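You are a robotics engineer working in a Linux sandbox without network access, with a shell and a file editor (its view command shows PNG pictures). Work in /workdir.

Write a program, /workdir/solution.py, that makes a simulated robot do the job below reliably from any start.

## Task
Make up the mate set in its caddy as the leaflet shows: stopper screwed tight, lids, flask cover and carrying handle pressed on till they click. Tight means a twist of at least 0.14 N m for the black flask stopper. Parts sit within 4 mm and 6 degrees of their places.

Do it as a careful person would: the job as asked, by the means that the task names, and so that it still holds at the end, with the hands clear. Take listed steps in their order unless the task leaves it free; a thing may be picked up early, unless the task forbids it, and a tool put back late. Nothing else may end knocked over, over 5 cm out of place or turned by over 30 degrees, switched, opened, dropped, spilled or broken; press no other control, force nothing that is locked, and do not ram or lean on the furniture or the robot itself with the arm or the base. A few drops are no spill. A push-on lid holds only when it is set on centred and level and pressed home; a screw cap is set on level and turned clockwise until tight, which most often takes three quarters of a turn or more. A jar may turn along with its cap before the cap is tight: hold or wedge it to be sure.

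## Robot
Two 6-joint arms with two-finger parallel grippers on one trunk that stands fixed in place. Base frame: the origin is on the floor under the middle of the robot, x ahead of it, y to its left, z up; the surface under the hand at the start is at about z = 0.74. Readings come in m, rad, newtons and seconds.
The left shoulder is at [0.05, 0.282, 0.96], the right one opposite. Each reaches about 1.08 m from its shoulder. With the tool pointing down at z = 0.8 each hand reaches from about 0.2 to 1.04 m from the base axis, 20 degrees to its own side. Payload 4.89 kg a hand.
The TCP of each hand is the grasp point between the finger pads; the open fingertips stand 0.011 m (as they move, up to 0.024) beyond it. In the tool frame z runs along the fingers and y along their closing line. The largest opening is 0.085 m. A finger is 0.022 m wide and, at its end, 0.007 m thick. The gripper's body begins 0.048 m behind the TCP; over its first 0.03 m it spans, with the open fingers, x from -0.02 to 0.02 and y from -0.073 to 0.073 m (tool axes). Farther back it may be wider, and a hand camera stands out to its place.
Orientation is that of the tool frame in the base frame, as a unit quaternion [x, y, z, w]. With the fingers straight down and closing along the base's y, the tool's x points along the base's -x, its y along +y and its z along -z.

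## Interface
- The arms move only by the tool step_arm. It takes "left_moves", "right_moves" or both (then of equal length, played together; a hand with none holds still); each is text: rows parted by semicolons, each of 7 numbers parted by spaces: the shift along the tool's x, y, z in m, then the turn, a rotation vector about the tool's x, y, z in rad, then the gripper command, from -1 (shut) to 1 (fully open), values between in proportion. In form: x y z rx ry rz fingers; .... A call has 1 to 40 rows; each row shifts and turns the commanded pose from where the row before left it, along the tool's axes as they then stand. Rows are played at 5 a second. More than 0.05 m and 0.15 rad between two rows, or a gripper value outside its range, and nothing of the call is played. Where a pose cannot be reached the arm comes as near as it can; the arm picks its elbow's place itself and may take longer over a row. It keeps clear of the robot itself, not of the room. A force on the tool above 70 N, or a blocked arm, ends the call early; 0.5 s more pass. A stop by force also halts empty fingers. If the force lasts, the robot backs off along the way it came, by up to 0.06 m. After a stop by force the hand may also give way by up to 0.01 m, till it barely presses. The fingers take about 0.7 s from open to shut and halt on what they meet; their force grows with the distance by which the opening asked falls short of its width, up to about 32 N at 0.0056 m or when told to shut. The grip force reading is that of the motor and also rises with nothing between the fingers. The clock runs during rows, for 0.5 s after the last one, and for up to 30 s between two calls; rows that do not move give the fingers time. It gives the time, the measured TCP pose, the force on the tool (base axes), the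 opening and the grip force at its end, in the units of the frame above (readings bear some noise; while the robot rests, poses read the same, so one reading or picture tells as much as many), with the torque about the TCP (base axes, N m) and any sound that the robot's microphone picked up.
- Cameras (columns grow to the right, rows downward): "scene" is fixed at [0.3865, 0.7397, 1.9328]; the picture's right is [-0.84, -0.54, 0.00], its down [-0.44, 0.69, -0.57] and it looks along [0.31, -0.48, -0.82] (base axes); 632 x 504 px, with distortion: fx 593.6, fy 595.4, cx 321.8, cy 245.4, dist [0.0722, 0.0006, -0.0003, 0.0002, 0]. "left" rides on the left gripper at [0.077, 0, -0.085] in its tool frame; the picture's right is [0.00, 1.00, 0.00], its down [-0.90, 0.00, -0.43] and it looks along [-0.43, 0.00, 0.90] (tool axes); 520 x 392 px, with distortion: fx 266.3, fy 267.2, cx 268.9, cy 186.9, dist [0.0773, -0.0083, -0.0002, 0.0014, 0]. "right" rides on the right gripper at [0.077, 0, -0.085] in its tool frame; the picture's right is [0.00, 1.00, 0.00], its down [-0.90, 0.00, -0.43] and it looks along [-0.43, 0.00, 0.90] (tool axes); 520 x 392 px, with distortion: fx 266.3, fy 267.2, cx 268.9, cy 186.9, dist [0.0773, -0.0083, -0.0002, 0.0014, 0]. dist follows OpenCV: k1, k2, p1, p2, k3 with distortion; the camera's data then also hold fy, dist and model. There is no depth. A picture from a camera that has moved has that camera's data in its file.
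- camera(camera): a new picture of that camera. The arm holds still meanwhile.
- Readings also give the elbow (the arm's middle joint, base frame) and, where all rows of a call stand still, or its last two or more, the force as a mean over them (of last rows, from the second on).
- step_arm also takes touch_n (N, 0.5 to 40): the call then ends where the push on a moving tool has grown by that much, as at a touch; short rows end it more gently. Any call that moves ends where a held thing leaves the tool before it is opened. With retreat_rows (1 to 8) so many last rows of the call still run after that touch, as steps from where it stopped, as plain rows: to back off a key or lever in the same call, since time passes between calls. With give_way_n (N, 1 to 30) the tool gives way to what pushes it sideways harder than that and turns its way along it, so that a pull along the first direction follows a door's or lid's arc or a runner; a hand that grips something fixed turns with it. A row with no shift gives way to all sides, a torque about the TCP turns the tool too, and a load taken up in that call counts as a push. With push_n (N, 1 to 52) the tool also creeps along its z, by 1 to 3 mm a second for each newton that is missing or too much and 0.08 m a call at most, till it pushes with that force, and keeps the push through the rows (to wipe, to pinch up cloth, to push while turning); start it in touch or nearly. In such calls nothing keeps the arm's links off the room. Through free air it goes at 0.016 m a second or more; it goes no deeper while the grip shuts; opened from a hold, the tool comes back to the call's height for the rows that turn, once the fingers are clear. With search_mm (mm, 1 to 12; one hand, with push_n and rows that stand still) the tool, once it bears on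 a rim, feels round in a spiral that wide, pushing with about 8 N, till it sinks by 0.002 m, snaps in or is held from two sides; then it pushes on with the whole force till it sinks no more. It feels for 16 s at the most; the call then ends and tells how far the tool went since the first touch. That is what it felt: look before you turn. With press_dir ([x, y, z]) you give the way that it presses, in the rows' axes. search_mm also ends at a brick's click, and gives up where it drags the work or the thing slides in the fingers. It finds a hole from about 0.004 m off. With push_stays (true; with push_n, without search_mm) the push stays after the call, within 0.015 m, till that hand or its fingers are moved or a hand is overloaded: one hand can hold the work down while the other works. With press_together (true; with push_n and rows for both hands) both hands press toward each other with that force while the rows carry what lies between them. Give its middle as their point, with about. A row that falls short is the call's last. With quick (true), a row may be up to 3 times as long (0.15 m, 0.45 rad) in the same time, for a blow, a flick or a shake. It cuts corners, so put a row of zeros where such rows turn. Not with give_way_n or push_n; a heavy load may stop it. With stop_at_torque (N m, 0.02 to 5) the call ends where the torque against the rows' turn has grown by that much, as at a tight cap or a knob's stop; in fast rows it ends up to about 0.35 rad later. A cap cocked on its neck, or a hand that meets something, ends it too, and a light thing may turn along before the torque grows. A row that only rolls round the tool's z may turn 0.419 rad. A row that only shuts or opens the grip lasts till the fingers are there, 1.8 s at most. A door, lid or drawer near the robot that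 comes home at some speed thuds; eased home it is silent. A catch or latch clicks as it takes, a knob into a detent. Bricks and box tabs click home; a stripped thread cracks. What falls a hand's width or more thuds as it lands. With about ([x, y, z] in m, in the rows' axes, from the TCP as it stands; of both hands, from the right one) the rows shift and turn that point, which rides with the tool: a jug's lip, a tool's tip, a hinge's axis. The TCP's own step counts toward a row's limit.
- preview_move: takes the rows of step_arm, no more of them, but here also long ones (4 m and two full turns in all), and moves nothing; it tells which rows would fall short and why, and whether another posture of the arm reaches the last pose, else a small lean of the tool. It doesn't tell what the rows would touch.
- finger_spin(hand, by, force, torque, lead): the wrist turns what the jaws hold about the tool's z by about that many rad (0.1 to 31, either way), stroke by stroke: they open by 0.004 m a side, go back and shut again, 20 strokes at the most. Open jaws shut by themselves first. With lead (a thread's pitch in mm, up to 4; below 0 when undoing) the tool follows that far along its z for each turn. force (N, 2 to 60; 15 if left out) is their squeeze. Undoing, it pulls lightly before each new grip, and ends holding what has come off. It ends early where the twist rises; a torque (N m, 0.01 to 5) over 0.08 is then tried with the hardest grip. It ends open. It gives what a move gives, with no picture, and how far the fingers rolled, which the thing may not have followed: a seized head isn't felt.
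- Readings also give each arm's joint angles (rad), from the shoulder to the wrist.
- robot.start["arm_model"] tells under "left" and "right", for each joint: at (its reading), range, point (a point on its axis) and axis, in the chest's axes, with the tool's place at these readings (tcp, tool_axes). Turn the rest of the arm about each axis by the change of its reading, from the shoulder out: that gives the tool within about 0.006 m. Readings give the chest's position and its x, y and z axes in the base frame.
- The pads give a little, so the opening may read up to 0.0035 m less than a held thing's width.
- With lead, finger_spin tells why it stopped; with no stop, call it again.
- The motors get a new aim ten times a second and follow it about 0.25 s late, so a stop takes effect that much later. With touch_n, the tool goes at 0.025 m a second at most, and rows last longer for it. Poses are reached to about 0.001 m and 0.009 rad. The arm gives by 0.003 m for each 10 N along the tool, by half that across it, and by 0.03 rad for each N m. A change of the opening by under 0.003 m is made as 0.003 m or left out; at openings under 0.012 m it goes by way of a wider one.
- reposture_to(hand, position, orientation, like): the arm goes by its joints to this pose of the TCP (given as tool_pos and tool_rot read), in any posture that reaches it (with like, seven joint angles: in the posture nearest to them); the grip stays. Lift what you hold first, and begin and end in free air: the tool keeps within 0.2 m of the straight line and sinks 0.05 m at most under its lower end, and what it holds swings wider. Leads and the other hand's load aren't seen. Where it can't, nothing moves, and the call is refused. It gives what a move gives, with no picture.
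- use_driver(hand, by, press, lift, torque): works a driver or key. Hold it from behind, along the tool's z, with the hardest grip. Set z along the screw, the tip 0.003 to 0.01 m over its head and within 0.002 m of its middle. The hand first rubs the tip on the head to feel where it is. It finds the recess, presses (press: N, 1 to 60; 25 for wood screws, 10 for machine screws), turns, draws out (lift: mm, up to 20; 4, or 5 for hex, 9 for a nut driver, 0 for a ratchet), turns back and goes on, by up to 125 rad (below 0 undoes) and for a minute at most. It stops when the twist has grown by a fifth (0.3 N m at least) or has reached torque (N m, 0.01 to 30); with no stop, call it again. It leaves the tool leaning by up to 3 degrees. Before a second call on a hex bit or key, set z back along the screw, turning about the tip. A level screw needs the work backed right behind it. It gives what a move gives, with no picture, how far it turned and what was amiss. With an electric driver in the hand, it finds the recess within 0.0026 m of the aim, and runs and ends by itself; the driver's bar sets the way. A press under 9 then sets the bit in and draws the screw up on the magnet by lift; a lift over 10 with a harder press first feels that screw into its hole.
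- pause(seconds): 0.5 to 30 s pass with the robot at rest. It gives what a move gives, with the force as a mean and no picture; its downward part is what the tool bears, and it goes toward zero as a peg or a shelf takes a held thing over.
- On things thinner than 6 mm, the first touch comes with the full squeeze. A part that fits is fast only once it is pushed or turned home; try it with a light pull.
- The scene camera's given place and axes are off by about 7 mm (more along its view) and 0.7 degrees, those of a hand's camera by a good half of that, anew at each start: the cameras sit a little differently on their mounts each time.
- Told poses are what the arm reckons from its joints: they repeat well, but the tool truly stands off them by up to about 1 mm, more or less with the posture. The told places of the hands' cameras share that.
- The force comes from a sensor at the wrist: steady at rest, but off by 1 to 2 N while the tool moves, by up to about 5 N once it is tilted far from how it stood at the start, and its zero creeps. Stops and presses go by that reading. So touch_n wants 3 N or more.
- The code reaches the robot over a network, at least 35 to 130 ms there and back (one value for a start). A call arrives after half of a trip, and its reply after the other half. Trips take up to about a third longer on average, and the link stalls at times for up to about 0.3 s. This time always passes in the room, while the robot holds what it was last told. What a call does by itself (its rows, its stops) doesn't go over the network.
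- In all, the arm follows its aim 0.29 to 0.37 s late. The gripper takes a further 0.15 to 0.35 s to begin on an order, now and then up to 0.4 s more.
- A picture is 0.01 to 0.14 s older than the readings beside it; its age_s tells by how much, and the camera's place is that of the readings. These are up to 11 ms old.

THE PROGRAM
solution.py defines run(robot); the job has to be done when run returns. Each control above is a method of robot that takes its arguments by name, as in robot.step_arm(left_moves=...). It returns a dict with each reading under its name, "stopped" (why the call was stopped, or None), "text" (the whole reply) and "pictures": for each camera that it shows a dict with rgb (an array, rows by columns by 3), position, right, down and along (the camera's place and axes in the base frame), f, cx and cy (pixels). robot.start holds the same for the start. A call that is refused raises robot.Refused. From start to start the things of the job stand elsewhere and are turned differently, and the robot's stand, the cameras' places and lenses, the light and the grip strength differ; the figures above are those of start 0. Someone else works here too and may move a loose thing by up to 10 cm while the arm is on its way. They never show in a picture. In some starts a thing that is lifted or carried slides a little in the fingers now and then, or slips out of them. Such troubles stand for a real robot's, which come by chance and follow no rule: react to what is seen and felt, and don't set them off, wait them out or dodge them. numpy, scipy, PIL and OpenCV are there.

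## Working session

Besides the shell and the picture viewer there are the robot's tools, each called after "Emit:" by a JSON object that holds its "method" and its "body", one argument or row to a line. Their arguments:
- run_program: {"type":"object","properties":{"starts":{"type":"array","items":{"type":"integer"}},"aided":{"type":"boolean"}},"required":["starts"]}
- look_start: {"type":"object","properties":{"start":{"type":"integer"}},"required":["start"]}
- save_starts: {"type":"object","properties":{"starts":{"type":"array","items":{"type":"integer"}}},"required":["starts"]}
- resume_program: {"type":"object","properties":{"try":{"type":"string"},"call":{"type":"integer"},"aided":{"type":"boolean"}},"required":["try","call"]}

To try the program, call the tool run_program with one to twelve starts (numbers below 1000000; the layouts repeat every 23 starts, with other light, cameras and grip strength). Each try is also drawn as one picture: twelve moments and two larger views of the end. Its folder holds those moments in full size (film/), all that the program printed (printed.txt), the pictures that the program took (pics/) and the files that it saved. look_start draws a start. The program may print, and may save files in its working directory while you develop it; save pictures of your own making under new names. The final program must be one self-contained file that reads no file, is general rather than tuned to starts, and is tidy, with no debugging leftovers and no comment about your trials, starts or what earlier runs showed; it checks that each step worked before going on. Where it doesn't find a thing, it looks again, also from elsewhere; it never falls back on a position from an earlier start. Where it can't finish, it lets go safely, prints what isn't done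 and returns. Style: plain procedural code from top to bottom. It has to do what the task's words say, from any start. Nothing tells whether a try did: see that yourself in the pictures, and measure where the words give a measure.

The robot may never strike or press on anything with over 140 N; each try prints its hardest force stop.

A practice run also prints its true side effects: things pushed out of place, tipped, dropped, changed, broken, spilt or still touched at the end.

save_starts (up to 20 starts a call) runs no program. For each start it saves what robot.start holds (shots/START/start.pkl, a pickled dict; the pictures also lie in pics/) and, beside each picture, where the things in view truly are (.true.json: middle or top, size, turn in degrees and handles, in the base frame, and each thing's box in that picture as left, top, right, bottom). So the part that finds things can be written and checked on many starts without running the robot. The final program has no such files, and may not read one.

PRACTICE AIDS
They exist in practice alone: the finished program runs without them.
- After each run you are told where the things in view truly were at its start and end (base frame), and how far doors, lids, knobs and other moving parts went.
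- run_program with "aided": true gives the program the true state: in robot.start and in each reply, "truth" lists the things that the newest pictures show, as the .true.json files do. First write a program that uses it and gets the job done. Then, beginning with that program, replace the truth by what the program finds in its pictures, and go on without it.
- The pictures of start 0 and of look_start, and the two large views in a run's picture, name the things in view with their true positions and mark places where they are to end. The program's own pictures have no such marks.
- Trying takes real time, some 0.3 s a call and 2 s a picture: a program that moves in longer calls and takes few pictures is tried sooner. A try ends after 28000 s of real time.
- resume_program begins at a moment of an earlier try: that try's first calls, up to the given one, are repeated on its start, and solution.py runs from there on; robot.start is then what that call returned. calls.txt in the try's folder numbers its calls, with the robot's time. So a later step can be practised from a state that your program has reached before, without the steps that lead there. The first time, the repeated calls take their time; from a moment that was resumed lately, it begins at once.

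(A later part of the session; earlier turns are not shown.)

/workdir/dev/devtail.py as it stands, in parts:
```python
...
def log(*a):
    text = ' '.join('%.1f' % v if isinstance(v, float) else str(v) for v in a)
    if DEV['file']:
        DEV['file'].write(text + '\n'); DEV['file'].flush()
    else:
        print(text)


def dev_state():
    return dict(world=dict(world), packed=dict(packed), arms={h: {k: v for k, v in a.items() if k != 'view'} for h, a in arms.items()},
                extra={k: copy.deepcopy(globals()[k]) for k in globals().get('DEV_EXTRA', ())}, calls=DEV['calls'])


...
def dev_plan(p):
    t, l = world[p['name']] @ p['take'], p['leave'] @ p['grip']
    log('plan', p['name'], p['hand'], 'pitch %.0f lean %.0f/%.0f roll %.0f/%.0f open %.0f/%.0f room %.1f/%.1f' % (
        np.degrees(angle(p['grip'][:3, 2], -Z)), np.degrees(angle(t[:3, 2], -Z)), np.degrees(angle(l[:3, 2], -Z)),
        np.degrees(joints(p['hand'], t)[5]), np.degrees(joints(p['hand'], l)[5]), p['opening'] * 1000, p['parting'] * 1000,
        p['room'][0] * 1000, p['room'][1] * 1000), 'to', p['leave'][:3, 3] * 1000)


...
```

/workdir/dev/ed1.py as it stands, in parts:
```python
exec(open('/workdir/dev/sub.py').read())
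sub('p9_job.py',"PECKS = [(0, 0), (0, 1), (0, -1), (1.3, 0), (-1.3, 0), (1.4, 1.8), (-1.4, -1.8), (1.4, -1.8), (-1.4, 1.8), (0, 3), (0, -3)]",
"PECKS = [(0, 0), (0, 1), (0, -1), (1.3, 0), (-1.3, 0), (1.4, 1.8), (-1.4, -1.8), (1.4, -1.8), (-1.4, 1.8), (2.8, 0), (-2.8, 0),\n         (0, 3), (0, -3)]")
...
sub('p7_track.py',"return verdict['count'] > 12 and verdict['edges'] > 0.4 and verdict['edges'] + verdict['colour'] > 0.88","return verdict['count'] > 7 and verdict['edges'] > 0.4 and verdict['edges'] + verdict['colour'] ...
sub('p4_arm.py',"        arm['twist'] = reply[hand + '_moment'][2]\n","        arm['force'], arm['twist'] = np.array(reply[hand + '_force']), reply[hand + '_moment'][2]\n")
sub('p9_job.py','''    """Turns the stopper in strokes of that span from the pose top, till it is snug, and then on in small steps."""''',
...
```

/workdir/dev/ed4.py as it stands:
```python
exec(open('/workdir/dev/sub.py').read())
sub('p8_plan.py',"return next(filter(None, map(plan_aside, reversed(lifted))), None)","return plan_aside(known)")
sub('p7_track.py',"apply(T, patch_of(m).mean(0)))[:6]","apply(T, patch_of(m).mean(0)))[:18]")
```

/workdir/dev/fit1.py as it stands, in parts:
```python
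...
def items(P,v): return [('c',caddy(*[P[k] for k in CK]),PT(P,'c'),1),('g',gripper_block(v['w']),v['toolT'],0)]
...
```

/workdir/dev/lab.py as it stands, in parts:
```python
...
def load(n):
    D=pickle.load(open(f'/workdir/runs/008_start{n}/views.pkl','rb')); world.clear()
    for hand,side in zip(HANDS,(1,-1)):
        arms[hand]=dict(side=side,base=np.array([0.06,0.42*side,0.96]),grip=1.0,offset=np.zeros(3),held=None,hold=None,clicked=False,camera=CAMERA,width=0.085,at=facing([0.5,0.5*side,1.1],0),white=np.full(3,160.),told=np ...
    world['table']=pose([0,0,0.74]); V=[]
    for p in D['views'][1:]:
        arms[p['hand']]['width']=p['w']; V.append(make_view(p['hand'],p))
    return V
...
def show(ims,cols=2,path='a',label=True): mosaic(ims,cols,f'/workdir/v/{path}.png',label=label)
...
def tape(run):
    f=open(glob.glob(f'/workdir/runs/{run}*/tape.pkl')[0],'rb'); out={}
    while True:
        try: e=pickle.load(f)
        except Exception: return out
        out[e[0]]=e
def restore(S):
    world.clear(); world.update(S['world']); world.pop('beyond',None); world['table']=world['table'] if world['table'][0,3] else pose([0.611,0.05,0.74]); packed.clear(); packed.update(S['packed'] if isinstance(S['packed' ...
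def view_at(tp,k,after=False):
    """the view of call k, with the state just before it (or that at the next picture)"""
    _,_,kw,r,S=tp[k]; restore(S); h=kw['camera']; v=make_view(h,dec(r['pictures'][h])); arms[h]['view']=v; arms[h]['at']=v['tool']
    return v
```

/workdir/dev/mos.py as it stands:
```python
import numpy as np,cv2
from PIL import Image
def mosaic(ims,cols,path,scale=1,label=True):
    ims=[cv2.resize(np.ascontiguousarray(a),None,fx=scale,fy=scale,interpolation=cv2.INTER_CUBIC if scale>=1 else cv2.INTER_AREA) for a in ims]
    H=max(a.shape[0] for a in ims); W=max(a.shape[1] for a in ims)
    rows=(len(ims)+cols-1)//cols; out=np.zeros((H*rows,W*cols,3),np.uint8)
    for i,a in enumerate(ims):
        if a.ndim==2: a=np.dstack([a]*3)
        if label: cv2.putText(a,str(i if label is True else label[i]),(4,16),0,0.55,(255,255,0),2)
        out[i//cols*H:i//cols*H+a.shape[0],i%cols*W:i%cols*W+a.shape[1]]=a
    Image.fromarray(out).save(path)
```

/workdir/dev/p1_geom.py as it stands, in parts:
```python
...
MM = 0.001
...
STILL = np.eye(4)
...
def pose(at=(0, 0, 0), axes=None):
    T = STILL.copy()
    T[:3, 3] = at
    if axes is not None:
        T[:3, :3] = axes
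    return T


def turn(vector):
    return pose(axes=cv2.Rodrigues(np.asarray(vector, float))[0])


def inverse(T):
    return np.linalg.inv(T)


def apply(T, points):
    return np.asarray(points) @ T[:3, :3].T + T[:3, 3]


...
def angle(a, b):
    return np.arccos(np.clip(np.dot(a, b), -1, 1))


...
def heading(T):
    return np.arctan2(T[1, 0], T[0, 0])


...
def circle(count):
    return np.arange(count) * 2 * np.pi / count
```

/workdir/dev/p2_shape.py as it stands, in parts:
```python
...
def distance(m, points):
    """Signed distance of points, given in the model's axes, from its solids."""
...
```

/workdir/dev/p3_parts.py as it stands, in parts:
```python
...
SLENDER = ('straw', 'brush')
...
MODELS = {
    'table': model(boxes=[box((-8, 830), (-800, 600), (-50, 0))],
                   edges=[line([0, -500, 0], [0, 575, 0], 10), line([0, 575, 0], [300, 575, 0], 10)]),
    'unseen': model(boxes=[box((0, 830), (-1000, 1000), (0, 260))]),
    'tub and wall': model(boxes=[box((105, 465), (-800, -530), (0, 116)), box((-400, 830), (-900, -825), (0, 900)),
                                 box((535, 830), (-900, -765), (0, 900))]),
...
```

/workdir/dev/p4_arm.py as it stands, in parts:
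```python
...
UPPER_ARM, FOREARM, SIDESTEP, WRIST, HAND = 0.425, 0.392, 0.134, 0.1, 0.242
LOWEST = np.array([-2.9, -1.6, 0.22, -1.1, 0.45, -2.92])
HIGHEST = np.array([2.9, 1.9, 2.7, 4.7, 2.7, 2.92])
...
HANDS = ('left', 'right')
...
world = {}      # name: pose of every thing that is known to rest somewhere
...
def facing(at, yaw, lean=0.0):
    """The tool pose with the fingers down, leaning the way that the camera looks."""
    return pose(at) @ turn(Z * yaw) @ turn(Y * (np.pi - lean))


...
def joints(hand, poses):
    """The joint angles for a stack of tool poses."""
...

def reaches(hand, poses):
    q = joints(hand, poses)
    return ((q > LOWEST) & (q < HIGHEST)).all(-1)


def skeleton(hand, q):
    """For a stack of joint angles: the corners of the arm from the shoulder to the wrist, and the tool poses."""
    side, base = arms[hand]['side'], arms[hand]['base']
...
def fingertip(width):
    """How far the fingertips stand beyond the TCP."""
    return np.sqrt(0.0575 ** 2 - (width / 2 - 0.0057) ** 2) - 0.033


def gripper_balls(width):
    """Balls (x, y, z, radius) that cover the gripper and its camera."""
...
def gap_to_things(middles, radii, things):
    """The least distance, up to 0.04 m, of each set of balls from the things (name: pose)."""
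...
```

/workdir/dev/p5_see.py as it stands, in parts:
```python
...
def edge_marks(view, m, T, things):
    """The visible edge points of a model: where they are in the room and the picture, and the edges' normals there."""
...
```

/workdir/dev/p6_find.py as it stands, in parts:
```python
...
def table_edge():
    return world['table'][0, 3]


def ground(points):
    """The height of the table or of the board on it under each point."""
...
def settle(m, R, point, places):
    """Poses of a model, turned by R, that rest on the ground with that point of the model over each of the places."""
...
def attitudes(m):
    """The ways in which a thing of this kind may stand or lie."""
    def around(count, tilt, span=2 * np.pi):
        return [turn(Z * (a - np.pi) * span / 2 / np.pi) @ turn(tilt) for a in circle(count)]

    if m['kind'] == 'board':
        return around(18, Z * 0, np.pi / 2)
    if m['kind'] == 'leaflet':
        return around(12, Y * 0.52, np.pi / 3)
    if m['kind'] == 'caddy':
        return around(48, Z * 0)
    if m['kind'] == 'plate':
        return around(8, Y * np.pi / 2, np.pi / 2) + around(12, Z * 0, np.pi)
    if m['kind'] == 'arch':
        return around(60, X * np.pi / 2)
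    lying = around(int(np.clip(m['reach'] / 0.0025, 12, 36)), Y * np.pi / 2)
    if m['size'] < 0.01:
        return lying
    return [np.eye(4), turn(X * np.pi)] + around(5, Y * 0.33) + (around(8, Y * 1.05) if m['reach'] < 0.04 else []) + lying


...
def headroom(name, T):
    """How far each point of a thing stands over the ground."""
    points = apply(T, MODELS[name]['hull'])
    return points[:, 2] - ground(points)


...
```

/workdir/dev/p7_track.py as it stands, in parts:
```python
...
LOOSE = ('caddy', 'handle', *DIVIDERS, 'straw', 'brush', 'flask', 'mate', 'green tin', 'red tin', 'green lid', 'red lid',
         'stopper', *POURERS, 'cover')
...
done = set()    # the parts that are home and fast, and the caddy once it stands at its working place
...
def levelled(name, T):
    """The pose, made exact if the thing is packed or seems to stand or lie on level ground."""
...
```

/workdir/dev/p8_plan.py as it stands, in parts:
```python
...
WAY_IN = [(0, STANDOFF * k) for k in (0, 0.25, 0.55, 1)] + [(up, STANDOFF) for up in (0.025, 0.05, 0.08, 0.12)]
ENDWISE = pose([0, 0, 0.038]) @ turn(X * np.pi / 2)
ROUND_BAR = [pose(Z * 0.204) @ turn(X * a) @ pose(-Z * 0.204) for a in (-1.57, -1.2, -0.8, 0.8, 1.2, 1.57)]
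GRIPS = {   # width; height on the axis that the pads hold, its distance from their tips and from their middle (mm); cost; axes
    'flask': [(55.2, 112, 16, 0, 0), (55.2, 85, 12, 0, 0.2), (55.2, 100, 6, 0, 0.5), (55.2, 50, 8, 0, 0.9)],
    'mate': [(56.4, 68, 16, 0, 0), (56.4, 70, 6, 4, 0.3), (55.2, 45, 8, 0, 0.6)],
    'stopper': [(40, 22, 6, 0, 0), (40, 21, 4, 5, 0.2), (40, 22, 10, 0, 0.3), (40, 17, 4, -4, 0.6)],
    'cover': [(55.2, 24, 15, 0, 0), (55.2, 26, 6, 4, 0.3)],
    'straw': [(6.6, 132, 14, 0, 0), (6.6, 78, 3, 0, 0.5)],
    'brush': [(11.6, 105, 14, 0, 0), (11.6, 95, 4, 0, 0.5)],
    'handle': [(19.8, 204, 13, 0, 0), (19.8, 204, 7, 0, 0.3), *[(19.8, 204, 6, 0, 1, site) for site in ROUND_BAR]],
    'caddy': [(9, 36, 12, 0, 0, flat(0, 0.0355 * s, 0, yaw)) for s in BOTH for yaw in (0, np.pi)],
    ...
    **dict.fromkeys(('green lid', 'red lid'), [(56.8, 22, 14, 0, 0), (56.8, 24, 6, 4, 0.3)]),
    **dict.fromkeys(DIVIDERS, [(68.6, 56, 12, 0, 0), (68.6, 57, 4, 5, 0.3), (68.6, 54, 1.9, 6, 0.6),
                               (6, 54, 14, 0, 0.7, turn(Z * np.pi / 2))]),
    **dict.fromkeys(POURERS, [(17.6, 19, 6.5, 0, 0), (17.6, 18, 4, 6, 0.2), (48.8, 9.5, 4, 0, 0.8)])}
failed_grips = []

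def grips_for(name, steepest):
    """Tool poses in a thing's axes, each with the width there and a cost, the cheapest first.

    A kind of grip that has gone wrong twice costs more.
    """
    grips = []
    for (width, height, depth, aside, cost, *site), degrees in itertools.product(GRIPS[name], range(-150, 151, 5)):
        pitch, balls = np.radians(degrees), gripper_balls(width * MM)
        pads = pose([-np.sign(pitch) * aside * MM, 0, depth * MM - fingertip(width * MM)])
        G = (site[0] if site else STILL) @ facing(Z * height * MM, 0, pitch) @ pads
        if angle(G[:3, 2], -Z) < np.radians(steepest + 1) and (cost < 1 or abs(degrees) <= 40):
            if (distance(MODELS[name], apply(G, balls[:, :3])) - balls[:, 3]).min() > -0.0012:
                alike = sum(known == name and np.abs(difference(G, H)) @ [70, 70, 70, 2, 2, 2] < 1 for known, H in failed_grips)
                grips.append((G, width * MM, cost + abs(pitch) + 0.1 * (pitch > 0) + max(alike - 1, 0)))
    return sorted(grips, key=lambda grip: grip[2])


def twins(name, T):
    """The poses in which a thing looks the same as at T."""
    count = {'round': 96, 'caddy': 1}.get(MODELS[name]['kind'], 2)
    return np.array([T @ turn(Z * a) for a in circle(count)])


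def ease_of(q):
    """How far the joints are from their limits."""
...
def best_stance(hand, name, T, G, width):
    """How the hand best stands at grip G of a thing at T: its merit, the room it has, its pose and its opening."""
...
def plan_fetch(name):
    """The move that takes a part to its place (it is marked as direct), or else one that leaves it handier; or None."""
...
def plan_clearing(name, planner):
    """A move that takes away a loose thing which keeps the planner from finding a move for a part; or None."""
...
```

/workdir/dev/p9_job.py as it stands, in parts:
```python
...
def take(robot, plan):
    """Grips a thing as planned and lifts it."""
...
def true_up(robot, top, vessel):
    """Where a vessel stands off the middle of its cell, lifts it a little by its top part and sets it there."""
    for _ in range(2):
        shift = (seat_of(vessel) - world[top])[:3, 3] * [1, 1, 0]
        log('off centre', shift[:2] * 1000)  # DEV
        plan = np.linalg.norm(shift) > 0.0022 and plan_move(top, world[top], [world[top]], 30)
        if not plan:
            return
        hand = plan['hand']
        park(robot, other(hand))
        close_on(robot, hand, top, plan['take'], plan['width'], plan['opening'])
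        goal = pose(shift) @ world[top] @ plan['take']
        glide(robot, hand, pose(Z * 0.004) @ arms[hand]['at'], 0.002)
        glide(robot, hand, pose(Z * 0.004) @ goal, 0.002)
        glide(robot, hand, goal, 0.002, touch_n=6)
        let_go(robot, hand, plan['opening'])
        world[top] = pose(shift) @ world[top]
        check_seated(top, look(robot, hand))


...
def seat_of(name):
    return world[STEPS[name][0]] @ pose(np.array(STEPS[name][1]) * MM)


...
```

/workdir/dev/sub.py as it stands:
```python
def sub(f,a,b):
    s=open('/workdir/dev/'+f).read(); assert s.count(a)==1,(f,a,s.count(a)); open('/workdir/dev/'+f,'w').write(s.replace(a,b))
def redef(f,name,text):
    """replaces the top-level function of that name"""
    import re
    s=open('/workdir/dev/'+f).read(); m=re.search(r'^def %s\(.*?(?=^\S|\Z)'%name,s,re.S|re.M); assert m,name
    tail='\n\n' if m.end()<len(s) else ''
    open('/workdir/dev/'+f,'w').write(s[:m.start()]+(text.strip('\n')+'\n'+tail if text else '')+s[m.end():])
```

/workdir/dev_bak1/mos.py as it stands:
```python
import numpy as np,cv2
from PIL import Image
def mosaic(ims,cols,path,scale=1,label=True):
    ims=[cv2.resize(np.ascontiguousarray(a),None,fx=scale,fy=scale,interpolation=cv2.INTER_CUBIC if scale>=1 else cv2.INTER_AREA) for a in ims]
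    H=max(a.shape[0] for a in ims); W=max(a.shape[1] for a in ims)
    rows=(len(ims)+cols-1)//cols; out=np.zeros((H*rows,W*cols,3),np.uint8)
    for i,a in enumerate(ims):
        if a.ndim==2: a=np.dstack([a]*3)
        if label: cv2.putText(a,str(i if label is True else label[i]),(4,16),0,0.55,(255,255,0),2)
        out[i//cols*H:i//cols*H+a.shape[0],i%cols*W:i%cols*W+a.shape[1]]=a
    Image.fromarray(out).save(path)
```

View /workdir/runs/024_start84/film.png

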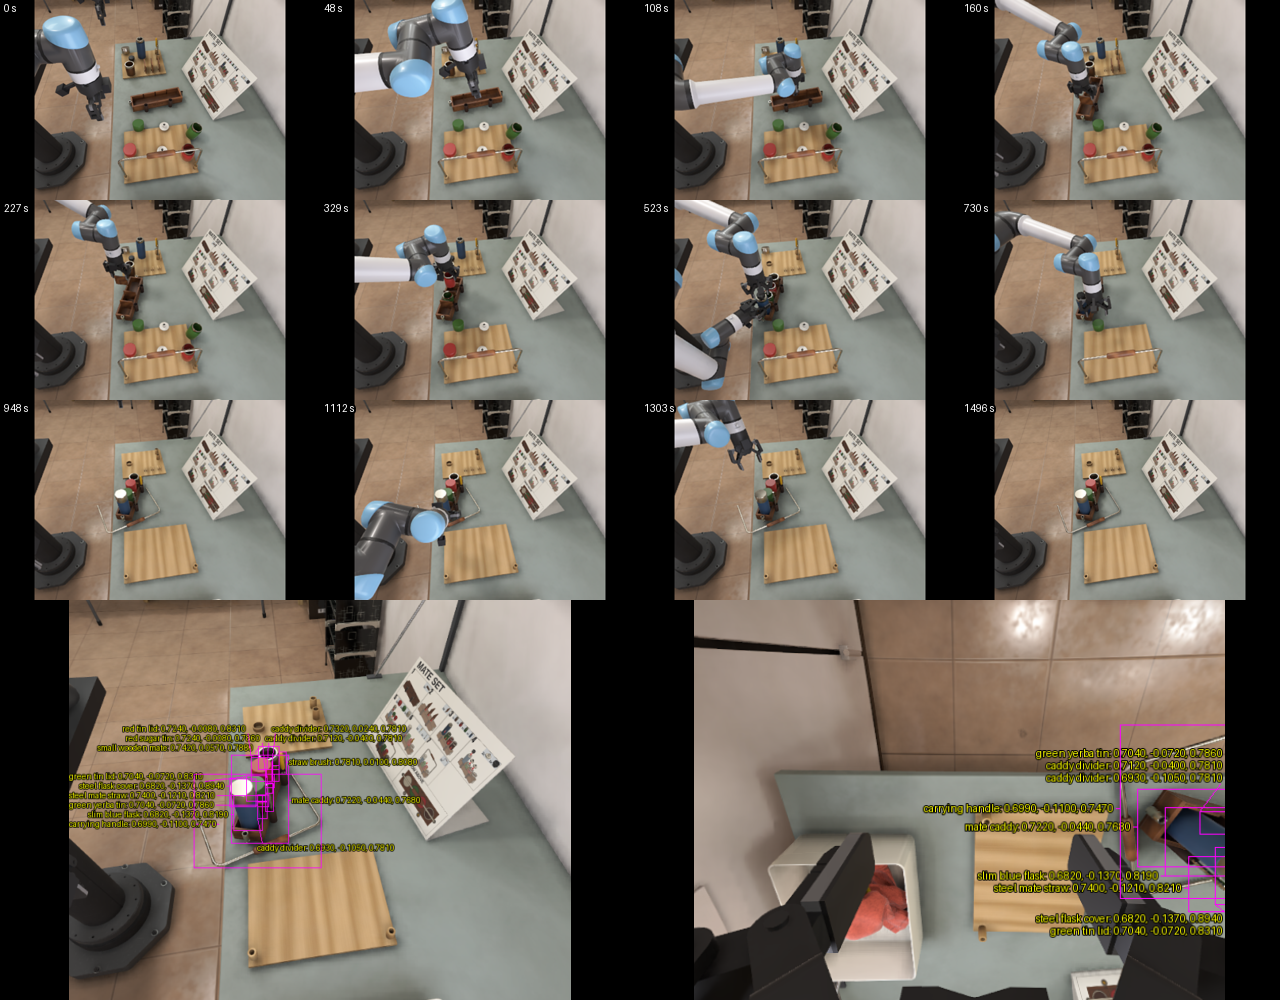

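```bash
cd /workdir/dev; grep -h "plan stopper\|out of reach" ../runs/024_start60/log.txt | cut -c1-330; grep -l "robot's body\|out of reach" ../runs/*/log.txt; cat > x49.py <<'E'
exec(open('/workdir/dev/lab.py').read())
np.set_printoptions(precision=2)
tp=tape('024_start60'); restore(tp[219][4])
for k,e in tp.items():
    if 'out of reach' in e[3].get('text',''):
        r=e[3]; T=pose(r['left_tool_pos'],Rotation.from_quat(r['left_tool_rot']).as_matrix())
        q=joints('left',T[None]); print(k,r['left_tool_pos'],'z',T[:3,2],'x',T[:3,0],r['left_joint angles'],q[0]); 
        if k<230: print(skeleton('left',q)[0][0])
print(tp[0][3]['arm_model']['left'])
E
export OMP_NUM_THREADS=1 OPENBLAS_NUM_THREADS=1; python x49.py
```

```text
plan stopper left pitch 25 lean 65/25 roll -14/-3 open 64/64 room 7.4/4.4 to [690.9 187.5 882.9]
#221 t492 step l {} F [-1.9  0.1  2.6] M [18. 18.  3.] w64.1 left hand out of reach, approached as far as the arm can: row 25 (row 25: the arm would meet the robot's body; short by 0.016 m and 0.0 rad)
plan stopper left pitch 25 lean 65/25 roll -14/-3 open 64/64 room 7.4/4.4 to [690.7 186.9 882.7]
#259 t600 step l {} F [-1.8  0.6  2.7] M [16. 16. -3.] w64.1 left hand out of reach, approached as far as the arm can: row 25 (row 25: the arm would meet the robot's body; short by 0.015 m and 0.0 rad)
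plan stopper left pitch 25 lean 65/25 roll 166/-4 open 64/64 room 7.4/4.4 to [690.7 187.  882.7]
#300 t702 step l {} F [-1.6  0.9  2.9] M [14. 20. -5.] w64.4 left hand out of reach, approached as far as the arm can: row 5 (row 5: the arm would meet the robot's body; short by 0.018 m and 0.0 rad)
plan stopper left pitch 25 lean 65/25 roll 166/-4 open 64/64 room 7.4/4.4 to [690.8 187.2 882.7]
#341 t806 step l {} F [-2.1  0.2  3. ] M [16. 19.  2.] w64.1 left hand out of reach, approached as far as the arm can: row 5 (row 5: the arm would meet the robot's body; short by 0.016 m and 0.0 rad)
plan stopper left pitch 25 lean 65/25 roll -14/-3 open 64/64 room 7.4/4.4 to [690.7 186.8 882.7]
#379 t916 step l {} F [-2.1  0.1  3.4] M [18. 22.  4.] w64.1 left hand out of reach, approached as far as the arm can: row 25 (row 25: the arm would meet the robot's body; short by 0.016 m and 0.0 rad)
plan stopper left pitch 25 lean 65/25 roll 166/-4 open 64/64 room 7.4/4.4 to [690.8 186.8 882.8]
#418 t1028 step l {} F [-1.8  0.   3.4] M [17. 25.  6.] w64.1 left hand out of reach, approached as far as the arm can: row 5 (row 5: the arm would meet the robot's body; short by 0.016 m and 0.0 rad)
plan stopper left pitch 25 lean 65/25 roll -13/-3 open 64/64 room 7.4/4.4 to [691.  186.9 882.6]
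#458 t1128 step l {} F [-2.1 -0.1  3.4] M [17. 23.  7.] w64.4 left hand out of reach, approached as far as the arm can: row 24 (row 24: the arm would meet the robot's body; short by 0.013 m and 0.0 rad)
../runs/024_start60/log.txt
221 [0.5582, 0.4615, 0.8147] z [ 0.91 -0.01 -0.42] x [-0.42  0.   -0.91] [-0.648, 1.009, 0.0, 2.559, 4.613, 0.986, -0.309] [-0.65  1.01  2.56  4.62  0.98 -0.31]
[[0.14 0.31 0.96]
 [0.43 0.53 1.19]
 [0.35 0.64 1.19]
 [0.22 0.54 0.83]
 [0.22 0.53 0.83]
 [0.29 0.42 0.81]
 [0.34 0.46 0.92]
 [0.32 0.46 0.93]
 [0.42 0.46 0.88]]
259 [0.5576, 0.4612, 0.8126] z [ 0.91 -0.01 -0.42] x [-0.42 -0.   -0.91] [-0.648, 1.011, 0.0, 2.56, 4.608, 0.988, -0.309] [-0.65  1.01  2.56  4.61  0.99 -0.31]
300 [0.5574, 0.4624, 0.8158] z [ 0.91 -0.01 -0.42] x [ 0.42 -0.    0.91] [-0.654, 1.0, 0.0, 2.566, 4.599, 0.977, 2.824] [-0.66  1.    2.57  4.6   0.97  2.82]
341 [0.558, 0.4619, 0.8141] z [ 0.91  0.   -0.42] x [0.42 0.   0.91] [-0.644, 1.011, 0.0, 2.559, 4.616, 0.995, 2.841] [-0.65  1.01  2.56  4.62  0.99  2.84]
379 [0.5573, 0.4615, 0.8142] z [ 0.91 -0.01 -0.42] x [-0.42 -0.   -0.91] [-0.649, 1.007, 0.0, 2.562, 4.608, 0.984, -0.311] [-0.65  1.01  2.56  4.61  0.98 -0.31]
418 [0.5569, 0.4624, 0.814] z [ 0.91 -0.01 -0.42] x [ 0.42 -0.01  0.91] [-0.656, 1.005, 0.0, 2.564, 4.604, 0.979, 2.817] [-0.65  1.01  2.56  4.61  0.98  2.82]
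458 [0.558, 0.4614, 0.811] z [ 0.91  0.01 -0.43] x [-0.43 -0.   -0.91] [-0.637, 1.018, 0.0, 2.557, 4.618, 1.009, -0.302] [-0.64  1.02  2.56  4.62  1.01 -0.3 ]
{'at': [-0.25639, 0.10245, 0.0, 1.59209, 1.69402, 1.57062, -0.25691], 'range': [[-2.96706, 2.96706], [-1.65806, 1.95477], [0.0, 0.0], [0.03491, 2.86234], [-1.15192, 4.76475], [-2.96706, 2.96706], [-3.05433, 3.05433]], 'point': [[0.06, 0.42, 0.0], [0.095, 0.2865, 0.0], [0.095, 0.2865, 0.0], [0.1038, 0.4243, 0.4228], [0.4801, 0.5229, 0.3743], [0.5123, 0.4001, 0.3743], [0.609, 0.4254, 0.2743]], 'axis': [[0.0, 0.0, -1.0], [-0.2536, 0.9673, 0.0], [0.0, 0.0, 0.0], [-0.2536, 0.9673, 0.0], [0.2536, -0.9673, 0.0], [0.9673, 0.2536, -0.0006], [0.0005, 0.0003, 1.0]], 'slides': [False, False, False, False, False, False, False], 'tcp': [0.6089, 0.4254, 0.1322], 'tool_axes': [[-1.0, 0.0004, 0.0005], [0.0004, 1.0, -0.0003], [-0.0005, -0.0003, -1.0]]}
```

```bash
cd /workdir/dev; cat > x50.py <<'E'
exec(open('/workdir/dev/lab.py').read())
np.set_printoptions(precision=3)
R=[]
for run in sorted(glob.glob('/workdir/runs/02[234]_*')):
  tp=tape(os.path.basename(run))
  for k,e in tp.items():
    for h in HANDS:
      q=e[3].get(h+'_joint angles')
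      if q: R.append((UPPER_ARM*np.sin(q[1])+FOREARM*np.sin(q[1]+q[3]),UPPER_ARM*np.cos(q[1])+FOREARM*np.cos(q[1]+q[3]),q[0],q[3],q[4],'out of reach' in e[3]['text'],int(run.split('start')[1])))
R=np.unique(np.array(R).round(2),axis=0); print(R[R[:,0]<0.3][:45])
E
export OMP_NUM_THREADS=1 OPENBLAS_NUM_THREADS=1; python x50.py; cat > x51.py <<'E'
exec(open('/workdir/dev/lab.py').read())
S=pickle.load(open('/workdir/runs/024_start63/state_307.pkl','rb')); restore(S); done.update(S['extra']['done'])
name='divider 3'; T=world[name]=levelled(name,world[name]); print(T[:3,:3]*100,T[:3,3]*1000)
for G,w,c in grips_for(name,150):
  for h in HANDS:
    a=best_stance(h,name,T,G,w)
    if a[1]>-0.002:
        b=best_stance(h,name,seat_of(name),G,w)
        print(h,'pitch %.0f cost %.1f'%(np.degrees(angle(G[:3,2],-Z)),c),G[:3,3]*1000,'take %.1f seat %.1f'%(a[1]*1000,b[1]*1000))
E
python x51.py
```

```text
[[ 0.19 -0.15 -0.55  2.54  4.68  0.   44.  ]
 [ 0.2  -0.15 -0.53  2.51  4.65  0.   44.  ]
 [ 0.2  -0.13 -0.66  2.56  4.6   1.   60.  ]
 [ 0.2  -0.13 -0.65  2.56  4.61  1.   60.  ]
 [ 0.2  -0.13 -0.65  2.57  4.6   1.   60.  ]
 [ 0.2  -0.13 -0.64  2.56  4.62  1.   60.  ]
 [ 0.2  -0.08 -0.65  2.62  4.44  0.   60.  ]
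 [ 0.2  -0.08 -0.65  2.62  4.45  0.   60.  ]
 [ 0.2  -0.08 -0.65  2.62  4.46  0.   60.  ]
 [ 0.2  -0.08 -0.65  2.62  4.47  0.   60.  ]
 [ 0.2  -0.08 -0.64  2.62  4.47  0.   60.  ]
 [ 0.2  -0.   -0.65  2.66  4.1   0.   60.  ]
 [ 0.2  -0.   -0.65  2.66  4.11  0.   60.  ]
 [ 0.2  -0.   -0.65  2.66  4.13  0.   60.  ]
 [ 0.25 -0.14 -0.73  2.44  4.4   0.   35.  ]
 [ 0.25 -0.14 -0.7   2.42  4.39  0.   35.  ]
 [ 0.25  0.29  0.    2.16  2.51  0.   13.  ]
 [ 0.25  0.33 -0.91  2.08  1.77  0.   16.  ]
 [ 0.25  0.37 -0.91  1.98  1.65  0.   16.  ]
 [ 0.26  0.29 -1.    2.15  1.88  0.   18.  ]
 [ 0.26  0.33 -0.88  2.08  1.77  0.   55.  ]
 [ 0.26  0.37 -1.    1.96  1.66  0.   18.  ]
 [ 0.26  0.37 -0.88  1.97  1.65  0.   55.  ]
 [ 0.27 -0.18 -0.44  2.34  4.51  0.   44.  ]
 [ 0.27 -0.12 -0.44  2.42  4.39  0.   44.  ]]
[[   0.    79.7   60.3]
 [   0.    60.3  -79.7]
 [-100.     0.     0. ]] [860.6  22.4 743. ]
left pitch 100 cost 2.3 [15.8  0.  57.3] take 0.3 seat -1000.0
left pitch 100 cost 2.4 [-15.8   0.   57.3] take 0.3 seat -1000.0
```

```bash
cd /workdir/dev; cat > x52.py <<'E'
exec(open('/workdir/dev/lab.py').read())
tp=tape('024_start63')
ks=[k for k,e in tp.items() if e[1]=='camera' and k>307]; print(ks)
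ims=[]
for k in ks[:3]+[92,94]:
    if tp[k][1]!='camera': continue
    v=view_at(tp,k); T=world['divider 3']; S=edge_marks(v,MODELS['divider 3'],T,{})[1]; a=np.maximum(S.min(0)-15,0).astype(int); b=(S.max(0)+15).astype(int)
    ims.append(cv2.resize(np.clip(v['image']*1.5,0,255).astype(np.uint8)[a[1]:b[1],a[0]:b[0]],None,fx=3,fy=3,interpolation=cv2.INTER_CUBIC))
tr=tp[ks[0]][3]['truth']; print([t for t in (tr['things'] if isinstance(tr,dict) else tr) if 'divider' in t['name']])
show(ims,5)
E
export OMP_NUM_THREADS=1 OPENBLAS_NUM_THREADS=1; python x52.py
```

```text
[310, 312, 314]
[{'name': 'caddy divider', 'centre': [0.751, 0.049, 0.781], 'size': [0.006, 0.069, 0.066], 'yaw': -98.0, 'tilt': 0, 'foot_top_z': [0.748, 0.814]}, {'name': 'caddy divider', 'centre': [0.742, -0.018, 0.781], 'size': [0.006, 0.069, 0.066], 'yaw': -98.0, 'tilt': 0, 'foot_top_z': [0.748, 0.814]}, {'name': 'caddy divider', 'centre': [0.882, -0.005, 0.743], 'size': [0.006, 0.069, 0.066], 'yaw': -53.0, 'tilt': 90, 'foot_top_z': [0.74, 0.746]}]
```

View /workdir/v/a.png

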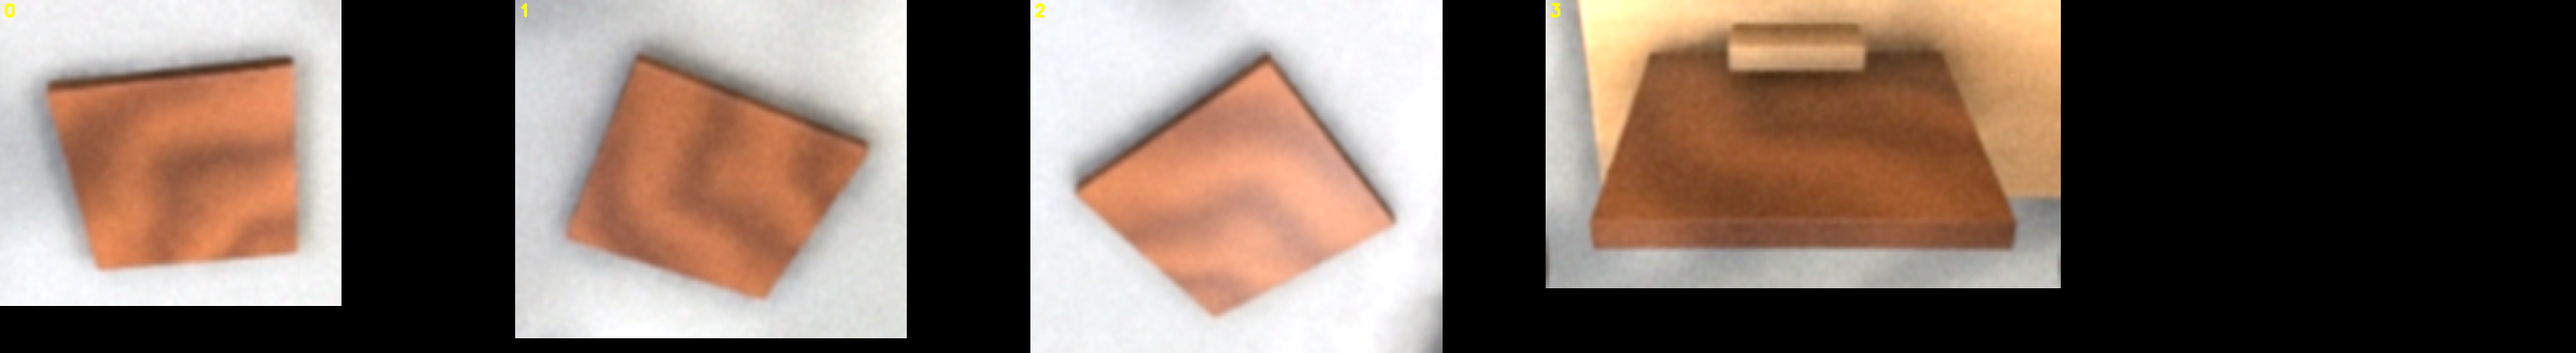

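```bash
cd /workdir/dev; cat > ed5.py <<'E'
exec(open('/workdir/dev/sub.py').read())
redef('p4_arm.py','reaches','''
def reaches(hand, poses):
    """Whether the arm takes those poses within its joints' ranges, with its wrist clear of the robot's body."""
    q = joints(hand, poses)
    out = UPPER_ARM * np.sin(q[..., 1]) + FOREARM * np.sin(q[..., 1] + q[..., 2])
    return ((q > LOWEST) & (q < HIGHEST)).all(-1) & (out > 0.215)
''')
redef('p8_plan.py','twins','''
def twins(name, T):
    """The poses in which a thing looks the same as at T."""
    m = MODELS[name]
    flips = [STILL] + [pose(m['centre']) @ turn(X * np.pi) @ pose(-m['centre'])] * (m['kind'] == 'plate')
    return np.array([T @ F @ turn(Z * a) for F in flips for a in circle({'round': 96, 'caddy': 1}.get(m['kind'], 2))])
''')
sub('p6_find.py',"return around(8, Y * np.pi / 2, np.pi / 2) + around(12, Z * 0, np.pi)","return around(14, Y * np.pi / 2, np.pi) + around(12, Z * 0, np.pi)")
redef('p8_plan.py','grips_for','''
def grips_for(name, steepest):
    """Tool poses in a thing's axes, each with the width there and a cost, the cheapest first.

    Grips that cost 2 or more serve only to shift a thing. A kind of grip that has gone wrong twice costs more, and
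    after that it is left out.
    """
    grips = []
    for (width, height, depth, aside, cost, *site), degrees in itertools.product(GRIPS[name], range(-150, 151, 5)):
        pitch, balls = np.radians(degrees), gripper_balls(width * MM)
        pads = pose([-np.sign(pitch) * aside * MM, 0, depth * MM - fingertip(width * MM)])
        G = (site[0] if site else STILL) @ facing(Z * height * MM, 0, pitch) @ pads
        if angle(G[:3, 2], -Z) < np.radians(steepest + 1) and (cost < 1 or abs(degrees) <= 40) and (cost < 2 or steepest > 90):
            alike = sum(known == name and np.linalg.norm(G[:3, 3] - H[:3, 3]) < 0.012 and abs(G[2, 2] - H[2, 2]) < 0.1
                        for known, H in failed_grips)
            if alike < 3 and (distance(MODELS[name], apply(G, balls[:, :3])) - balls[:, 3]).min() > -0.0012:
                grips.append((G, width * MM, cost + abs(pitch) + 0.1 * (pitch > 0) + max(alike - 1, 0)))
    return sorted(grips, key=lambda grip: grip[2])
''')
sub('p8_plan.py',"""    'handle': [(19.8, 204, 13, 0, 0), (19.8, 204, 7, 0, 0.3), *[(19.8, 204, 6, 0, 1, site) for site in ROUND_BAR]],""",
"""    'handle': [(19.8, 204, 13, 0, 0), (19.8, 204, 7, 0, 0.3), *[(19.8, 204, 6, 0, 1, site) for site in ROUND_BAR],
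               *[(7.8, 204, 4, 0, 2 + abs(x) * 10, pose(X * x) @ site) for x in (-0.11, -0.07, 0.07, 0.11) for site in ROUND_BAR[::5]]],""")
sub('p8_plan.py',"""(68.6, 57, 4, 5, 0.3), (68.6, 54, 1.9, 6, 0.6),
                               (6, 54, 14, 0, 0.7, turn(Z * np.pi / 2))]),""","""(68.6, 57, 4, 5, 0.3), (68.6, 62, 1.7, -10, 0.6), (68.6, 30, 1.7, 10, 0.9),
                               (6, 54, 14, 0, 0.7, turn(Z * np.pi / 2)), (66, 8, 1.7, -10, 0.9, ACROSS)]),""")
sub('p8_plan.py',"ENDWISE = pose([0, 0, 0.038]) @ turn(X * np.pi / 2)\n","ENDWISE = pose(Z * 0.038) @ turn(X * np.pi / 2)\nACROSS = pose(Z * 0.033) @ turn(X * np.pi / 2)\n")
sub('p9_job.py',"""        if not plan:
            break
        take(robot, plan)
""","""        if not plan:
            failed_grips.clear()
            break
        take(robot, plan)
""")
E
python ed5.py; cat > x53.py <<'E'
# planner coverage for dropped parts: x53.py seed count name...
exec(open('/workdir/dev/lab.py').read())
import re
rng=np.random.default_rng(int(sys.argv[1])); count=int(sys.argv[2]); names=[a.replace('_',' ') for a in sys.argv[3:]]
CP={}
for f in glob.glob('/workdir/runs/02[234]_*/log.txt'):
    seen=set()
    for m in re.finditer(r'==== (.*) call (\d+)',open(f).read()):
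        if m[1] not in seen: seen.add(m[1]); CP.setdefault(m[1],[]).append(f.replace('log.txt','state_%s.pkl'%m[2]))
def dropped(name):
    m=MODELS[name]; a,b=apply(world[name],m['centre']),apply(seat_of(name),m['centre'])
    for _ in range(2000):
        p=a+(b-a)*rng.uniform(0,1)**1.5+rng.normal(0,0.05+0.05*(name=='handle'),3)*[1,1,0]
        tilt={'plate':[Y*np.pi/2],'arch':[X*np.pi/2]}.get(m['kind']) or ([Y*np.pi/2] if name in SLENDER else [Y*np.pi/2,Y*np.pi/2,X*np.pi])
        T=settle(m,turn(Z*rng.uniform(0,6.3))@turn(tilt[rng.integers(len(tilt))]),m['centre'],p[None])[0]
        pts=apply(T,m['hull']); h=headroom(name,T)
        if p[0]<table_edge()+0.01 or p[0]>1.05 or np.ptp(ground(pts[pts[:,2]<pts[:,2].min()+0.002]))>0: continue
        if gap_to_things(pts[None],np.zeros(len(pts)),{k:U for k,U in world.items() if k not in(name,'table')})[0]>-0.0005: return T
def chain(name,verbose=False):
    out=[]
    for i in range(6):
        p=plan_fetch(name) or plan_clearing(name,plan_fetch)
        if not p: return False,out
        if verbose: dev_plan(p)
        out.append('%s/%s%.0f'%(p['name'][:7],p['hand'][0],np.degrees(angle(p['grip'][:3,2],-Z))))
        if 'direct' in p: return True,out
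        world[p['name']]=pose(-Z*headroom(p['name'],p['leave']).min())@p['leave']
    return False,out
for name in names:
    good=0
    for k in range(count):
        f=CP[name][rng.integers(len(CP[name]))]; S=pickle.load(open(f,'rb')); restore(S); done.clear(); done.update(S['extra']['done'])
        if name not in world: continue
        T=world[name]=dropped(name); S=dev_state(); t0=time.time(); c=apply(T,MODELS[name]['centre'])
        near=min((distance(MODELS[n],apply(inverse(U),apply(T,MODELS[name]['hull']))).min(),n) for n,U in world.items() if n!=name and n in LOOSE)
        ok,out=chain(name); good+=ok; tag='%s_%s_%d'%(name.replace(' ','_'),sys.argv[1],k)
        if not ok: pickle.dump(S,open('/tmp/f_%s.pkl'%tag,'wb'))
        print('ok  ' if ok else 'FAIL',tag,c*1000,'T%.0f h%.0f'%(np.degrees(angle(T[:3,2],Z)),np.degrees(np.arctan2(T[1,2],T[0,2]))),'near %s %.0f'%(near[1],near[0]*1000),' '.join(out),'%.0fs'%(time.time()-t0),flush=True)
    print('==',name,good,'/',count,flush=True)
E
export OMP_NUM_THREADS=1 OPENBLAS_NUM_THREADS=1; (timeout 550 python x53.py 1 8 divider_1 divider_2 divider_3 > /tmp/o1 2>&1 &  timeout 550 python x53.py 1 16 handle > /tmp/o2 2>&1; wait); cat /tmp/o1 /tmp/o2
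```

```text
FAIL divider_1_1_0 [828.   45.8 743. ] T90 h174 near caddy 4 divider/l85 divider/l90 divider/l90 divider/l90 divider/l90 divider/l90 18s
FAIL divider_1_1_1 [826.4 183.4 743. ] T90 h-57 near caddy 20 divider/l75 divider/l70 divider/l70 divider/l70 divider/l70 divider/l70 23s
FAIL divider_1_1_2 [823.  243.7 755.8] T90 h-83 near divider 2 10 mate/r5 divider/r90 divider/l85 divider/l85 divider/l85 divider/l85 39s
ok   divider_1_1_3 [951.3  69.3 743. ] T90 h33 near divider 3 46 divider/l50 2s
FAIL divider_1_1_4 [858.    6.4 743. ] T90 h-151 near caddy 26 divider/r90 divider/r80 divider/r75 divider/r75 divider/r75 divider/r75 35s
ok   divider_1_1_5 [788.6 183.2 743. ] T90 h76 near caddy 0 divider/l60 2s
ok   divider_1_1_6 [800.1 163.4 743. ] T90 h102 near caddy 17 divider/r55 3s
ok   divider_1_1_7 [818.8 247.7 753.8] T90 h-61 near divider 2 12 divider/l85 divider/r30 4s
== divider 1 4 / 8
FAIL divider_2_1_0 [905.4 110.3 743. ] T90 h53 near caddy 56 divider/l90 divider/l90 divider/l90 divider/l90 divider/l90 divider/l90 27s
FAIL divider_2_1_1 [915.8  71.6 743. ] T90 h133 near divider 3 32 divider/r90 divider/r70 divider/r70 divider/r70 divider/r70 divider/r70 23s
ok   divider_2_1_2 [894.9  55.7 743. ] T90 h-123 near caddy 48 divider/r55 2s
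ok   divider_2_1_3 [825.7 -97.8 743. ] T90 h124 near caddy 8 divider/r50 1s
FAIL divider_2_1_4 [845.   46.9 743. ] T90 h-51 near caddy 17 divider/l85 divider/l80 divider/l80 divider/l80 divider/l80 divider/l80 26s
ok   divider_2_1_5 [884.9 -13.9 743. ] T90 h10 near caddy 52 divider/l55 2s
ok   divider_2_1_6 [807.2 130.2 743. ] T90 h154 near caddy 42 divider/l65 2s
ok   divider_2_1_7 [886.5  86.2 743. ] T90 h-112 near caddy 21 divider/r110 divider/l65 5s
== divider 2 5 / 8
FAIL divider_3_1_0 [926.1 175.2 743. ] T90 h-149 near flask 126 divider/l90 divider/l80 divider/l80 divider/l80 divider/l80 divider/l80 29s
ok   divider_3_1_1 [809.2 259.6 743. ] T90 h105 near caddy 50 divider/l50 1s
FAIL divider_3_1_2 [775.5 261.3 743. ] T90 h-95 near handle -0 divider/l80 divider/l70 divider/l70 divider/l70 divider/l70 divider/l70 18s
ok   divider_3_1_3 [861.1 205.4 743. ] T90 h107 near handle 0 divider/l75 divider/l55 3s
FAIL divider_3_1_4 [887.5  26.6 743. ] T90 h-127 near caddy 20 divider/r90 divider/r70 divider/r70 divider/r70 divider/r70 divider/r70 23s
FAIL divider_3_1_5 [1018.8  313.8  743. ] T90 h-126 near straw 68 divider/l120 divider/l90 divider/l90 divider/l90 divider/l90 divider/l90 17s
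FAIL divider_3_1_6 [907.2 154.9 743. ] T90 h-138 near caddy 75 divider/l90 divider/l90 divider/l90 divider/l90 divider/l90 divider/l90 20s
ok   divider_3_1_7 [877.8  22.4 743. ] T90 h-80 near caddy 23 divider/r50 1s
== divider 3 3 / 8
ok   handle_1_0 [ 945.9 -203.3  762.3] T90 h172 near caddy 60 handle/r90 1s
ok   handle_1_1 [760.5 -50.8 761. ] T90 h-87 near caddy 38 handle/r90 0s
ok   handle_1_2 [917.   18.3 755.2] T90 h-17 near caddy 4 handle/r90 handle/r90 1s
ok   handle_1_3 [ 728.8 -310.5  754.4] T90 h-99 near caddy 176 handle/r90 1s
ok   handle_1_4 [ 828.3 -171.1  760.9] T90 h100 near caddy 63 handle/r90 1s
ok   handle_1_5 [ 792.2 -160.8  761. ] T90 h-99 near caddy 9 handle/r90 0s
ok   handle_1_6 [ 754.8 -201.1  761. ] T90 h77 near caddy 47 handle/r90 0s
ok   handle_1_7 [ 770.3 -293.1  761.5] T90 h-42 near caddy 10 handle/r90 0s
ok   handle_1_8 [ 910.6 -290.8  760.7] T90 h-159 near caddy 34 handle/r90 0s
ok   handle_1_9 [ 912.6 -440.3  760.4] T90 h90 near caddy 153 handle/r90 0s
ok   handle_1_10 [ 924.2 -305.2  755.4] T90 h106 near caddy 57 handle/r90 0s
FAIL handle_1_11 [ 884.6 -325.8  761.1] T90 h13 near caddy 20  1s
ok   handle_1_12 [ 890.  -421.   761.1] T90 h95 near caddy 141 handle/r90 0s
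ok   handle_1_13 [ 906.9 -412.8  761.6] T90 h113 near caddy 173 handle/r90 0s
ok   handle_1_14 [ 770.9 -211.1  761. ] T90 h63 near caddy 28 handle/r90 0s
ok   handle_1_15 [892.5  62.8 754.9] T90 h8 near caddy 26 handle/l90 handle/l90 2s
== handle 15 / 16
```

```bash
cd /workdir/dev; cat > x54.py <<'E'
exec(open('/workdir/dev/lab.py').read())
for tag in sys.argv[1:]:
  S=pickle.load(open('/tmp/f_%s.pkl'%tag,'rb')); restore(S); done.update(S['extra']['done'])
  name=' '.join(tag.split('_')[:-2]); print(tag,'caddy',world['caddy'][:3,3]*1000,np.degrees(heading(world['caddy'])))
  p=plan_fetch(name); dev_plan(p); T=world[name]=p['leave']; print(T[:3,2]*100)
  for G,w,c in grips_for(name,90):
    if not(40<np.degrees(angle(G[:3,2],-Z))) or w<0.06 or c>2.1 or G[2,3]<0.05: continue
    s=''
    for h in HANDS:
        a=best_stance(h,name,T,G,w); b=best_stance(h,name,seat_of(name),G,w)
        s+=' %s take %5.1f seat %5.1f'%(h[0],max(a[1]*1000,-9),max(b[1]*1000,-9))
    if 'take  -9' not in s or 'take  -9' not in s[24:] or 'take  -9' not in s[:24]: print('pitch %.0f cost %.1f'%(np.degrees(angle(G[:3,2],-Z)),c),G[:3,3]*1000,s)
E
export OMP_NUM_THREADS=1 OPENBLAS_NUM_THREADS=1; python x54.py divider_2_1_0 divider_1_1_1 divider_3_1_4
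```

```text
divider_2_1_0 caddy [771.4  60.1 740. ] 107.51485093408489
plan divider 2 left pitch 90 lean 25/25 roll -26/102 open 85/85 room 1.0/1.0 to [883. 235. 743.]
[-100.    0.    0.]
pitch 75 cost 1.9 [17.3  0.  56.3]  l take  -0.4 seat  -9.0 r take  -9.0 seat  -9.0
pitch 80 cost 2.0 [16.7  0.  54.8]  l take   1.2 seat  -9.0 r take  -9.0 seat  -9.0
pitch 85 cost 2.1 [16.   0.  53.4]  l take   1.2 seat  -9.0 r take  -9.0 seat  -9.0
pitch 80 cost 2.1 [-16.7   0.   54.8]  l take   0.4 seat  -9.0 r take  -9.0 seat  -9.0
divider_1_1_1 caddy [741.6  49.5 739.5] -81.13381842379184
plan divider 1 left pitch 75 lean 15/15 roll 136/11 open 85/85 room 1.1/1.1 to [883. 145. 743.]
[-100.    0.    0.]
pitch 65 cost 1.7 [18.   0.  59.4]  l take   1.0 seat  -9.0 r take   1.0 seat  -9.0
pitch 60 cost 1.7 [-18.1   0.   60.9]  l take  -9.0 seat  -9.0 r take   1.0 seat  -9.0
pitch 70 cost 1.8 [17.7  0.  57.8]  l take   1.1 seat  -9.0 r take   1.1 seat  -9.0
pitch 65 cost 1.8 [-18.    0.   59.4]  l take  -9.0 seat  -9.0 r take   1.0 seat  -9.0
pitch 75 cost 1.9 [17.3  0.  56.3]  l take   1.1 seat  -9.0 r take   1.1 seat  -9.0
pitch 70 cost 1.9 [-17.7   0.   57.8]  l take  -9.0 seat  -9.0 r take   1.1 seat  -9.0
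pitch 80 cost 2.0 [16.7  0.  54.8]  l take   1.2 seat  -9.0 r take  -9.0 seat  -9.0
pitch 75 cost 2.0 [-17.3   0.   56.3]  l take  -9.0 seat  -9.0 r take   1.1 seat  -9.0
pitch 85 cost 2.1 [16.   0.  53.4]  l take   1.2 seat  -9.0 r take  -9.0 seat  -9.0
pitch 80 cost 2.1 [-16.7   0.   54.8]  l take   1.2 seat  -9.0 r take  -9.0 seat  -9.0
divider_3_1_4 caddy [742.8 -38.2 739.7] 72.95476173624964
plan divider 3 right pitch 90 lean 15/15 roll 59/-86 open 85/85 room 1.1/1.1 to [ 883. -170.  743.]
[-100.    0.    0.]
pitch 65 cost 1.7 [18.   0.  59.4]  l take   1.0 seat  -9.0 r take   1.0 seat  -9.0
pitch 70 cost 1.8 [17.7  0.  57.8]  l take   1.1 seat  -9.0 r take   1.1 seat  -9.0
pitch 65 cost 1.8 [-18.    0.   59.4]  l take   1.0 seat  -9.0 r take  -9.0 seat  -9.0
pitch 75 cost 1.9 [17.3  0.  56.3]  l take  -9.0 seat  -9.0 r take   1.1 seat  -9.0
pitch 70 cost 1.9 [-17.7   0.   57.8]  l take   1.1 seat  -9.0 r take  -9.0 seat  -9.0
pitch 80 cost 2.0 [16.7  0.  54.8]  l take  -9.0 seat  -9.0 r take   1.2 seat  -9.0
pitch 85 cost 2.1 [16.   0.  53.4]  l take  -9.0 seat  -9.0 r take   1.2 seat  -9.0
pitch 80 cost 2.1 [-16.7   0.   54.8]  l take  -9.0 seat  -9.0 r take   1.2 seat  -9.0
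```

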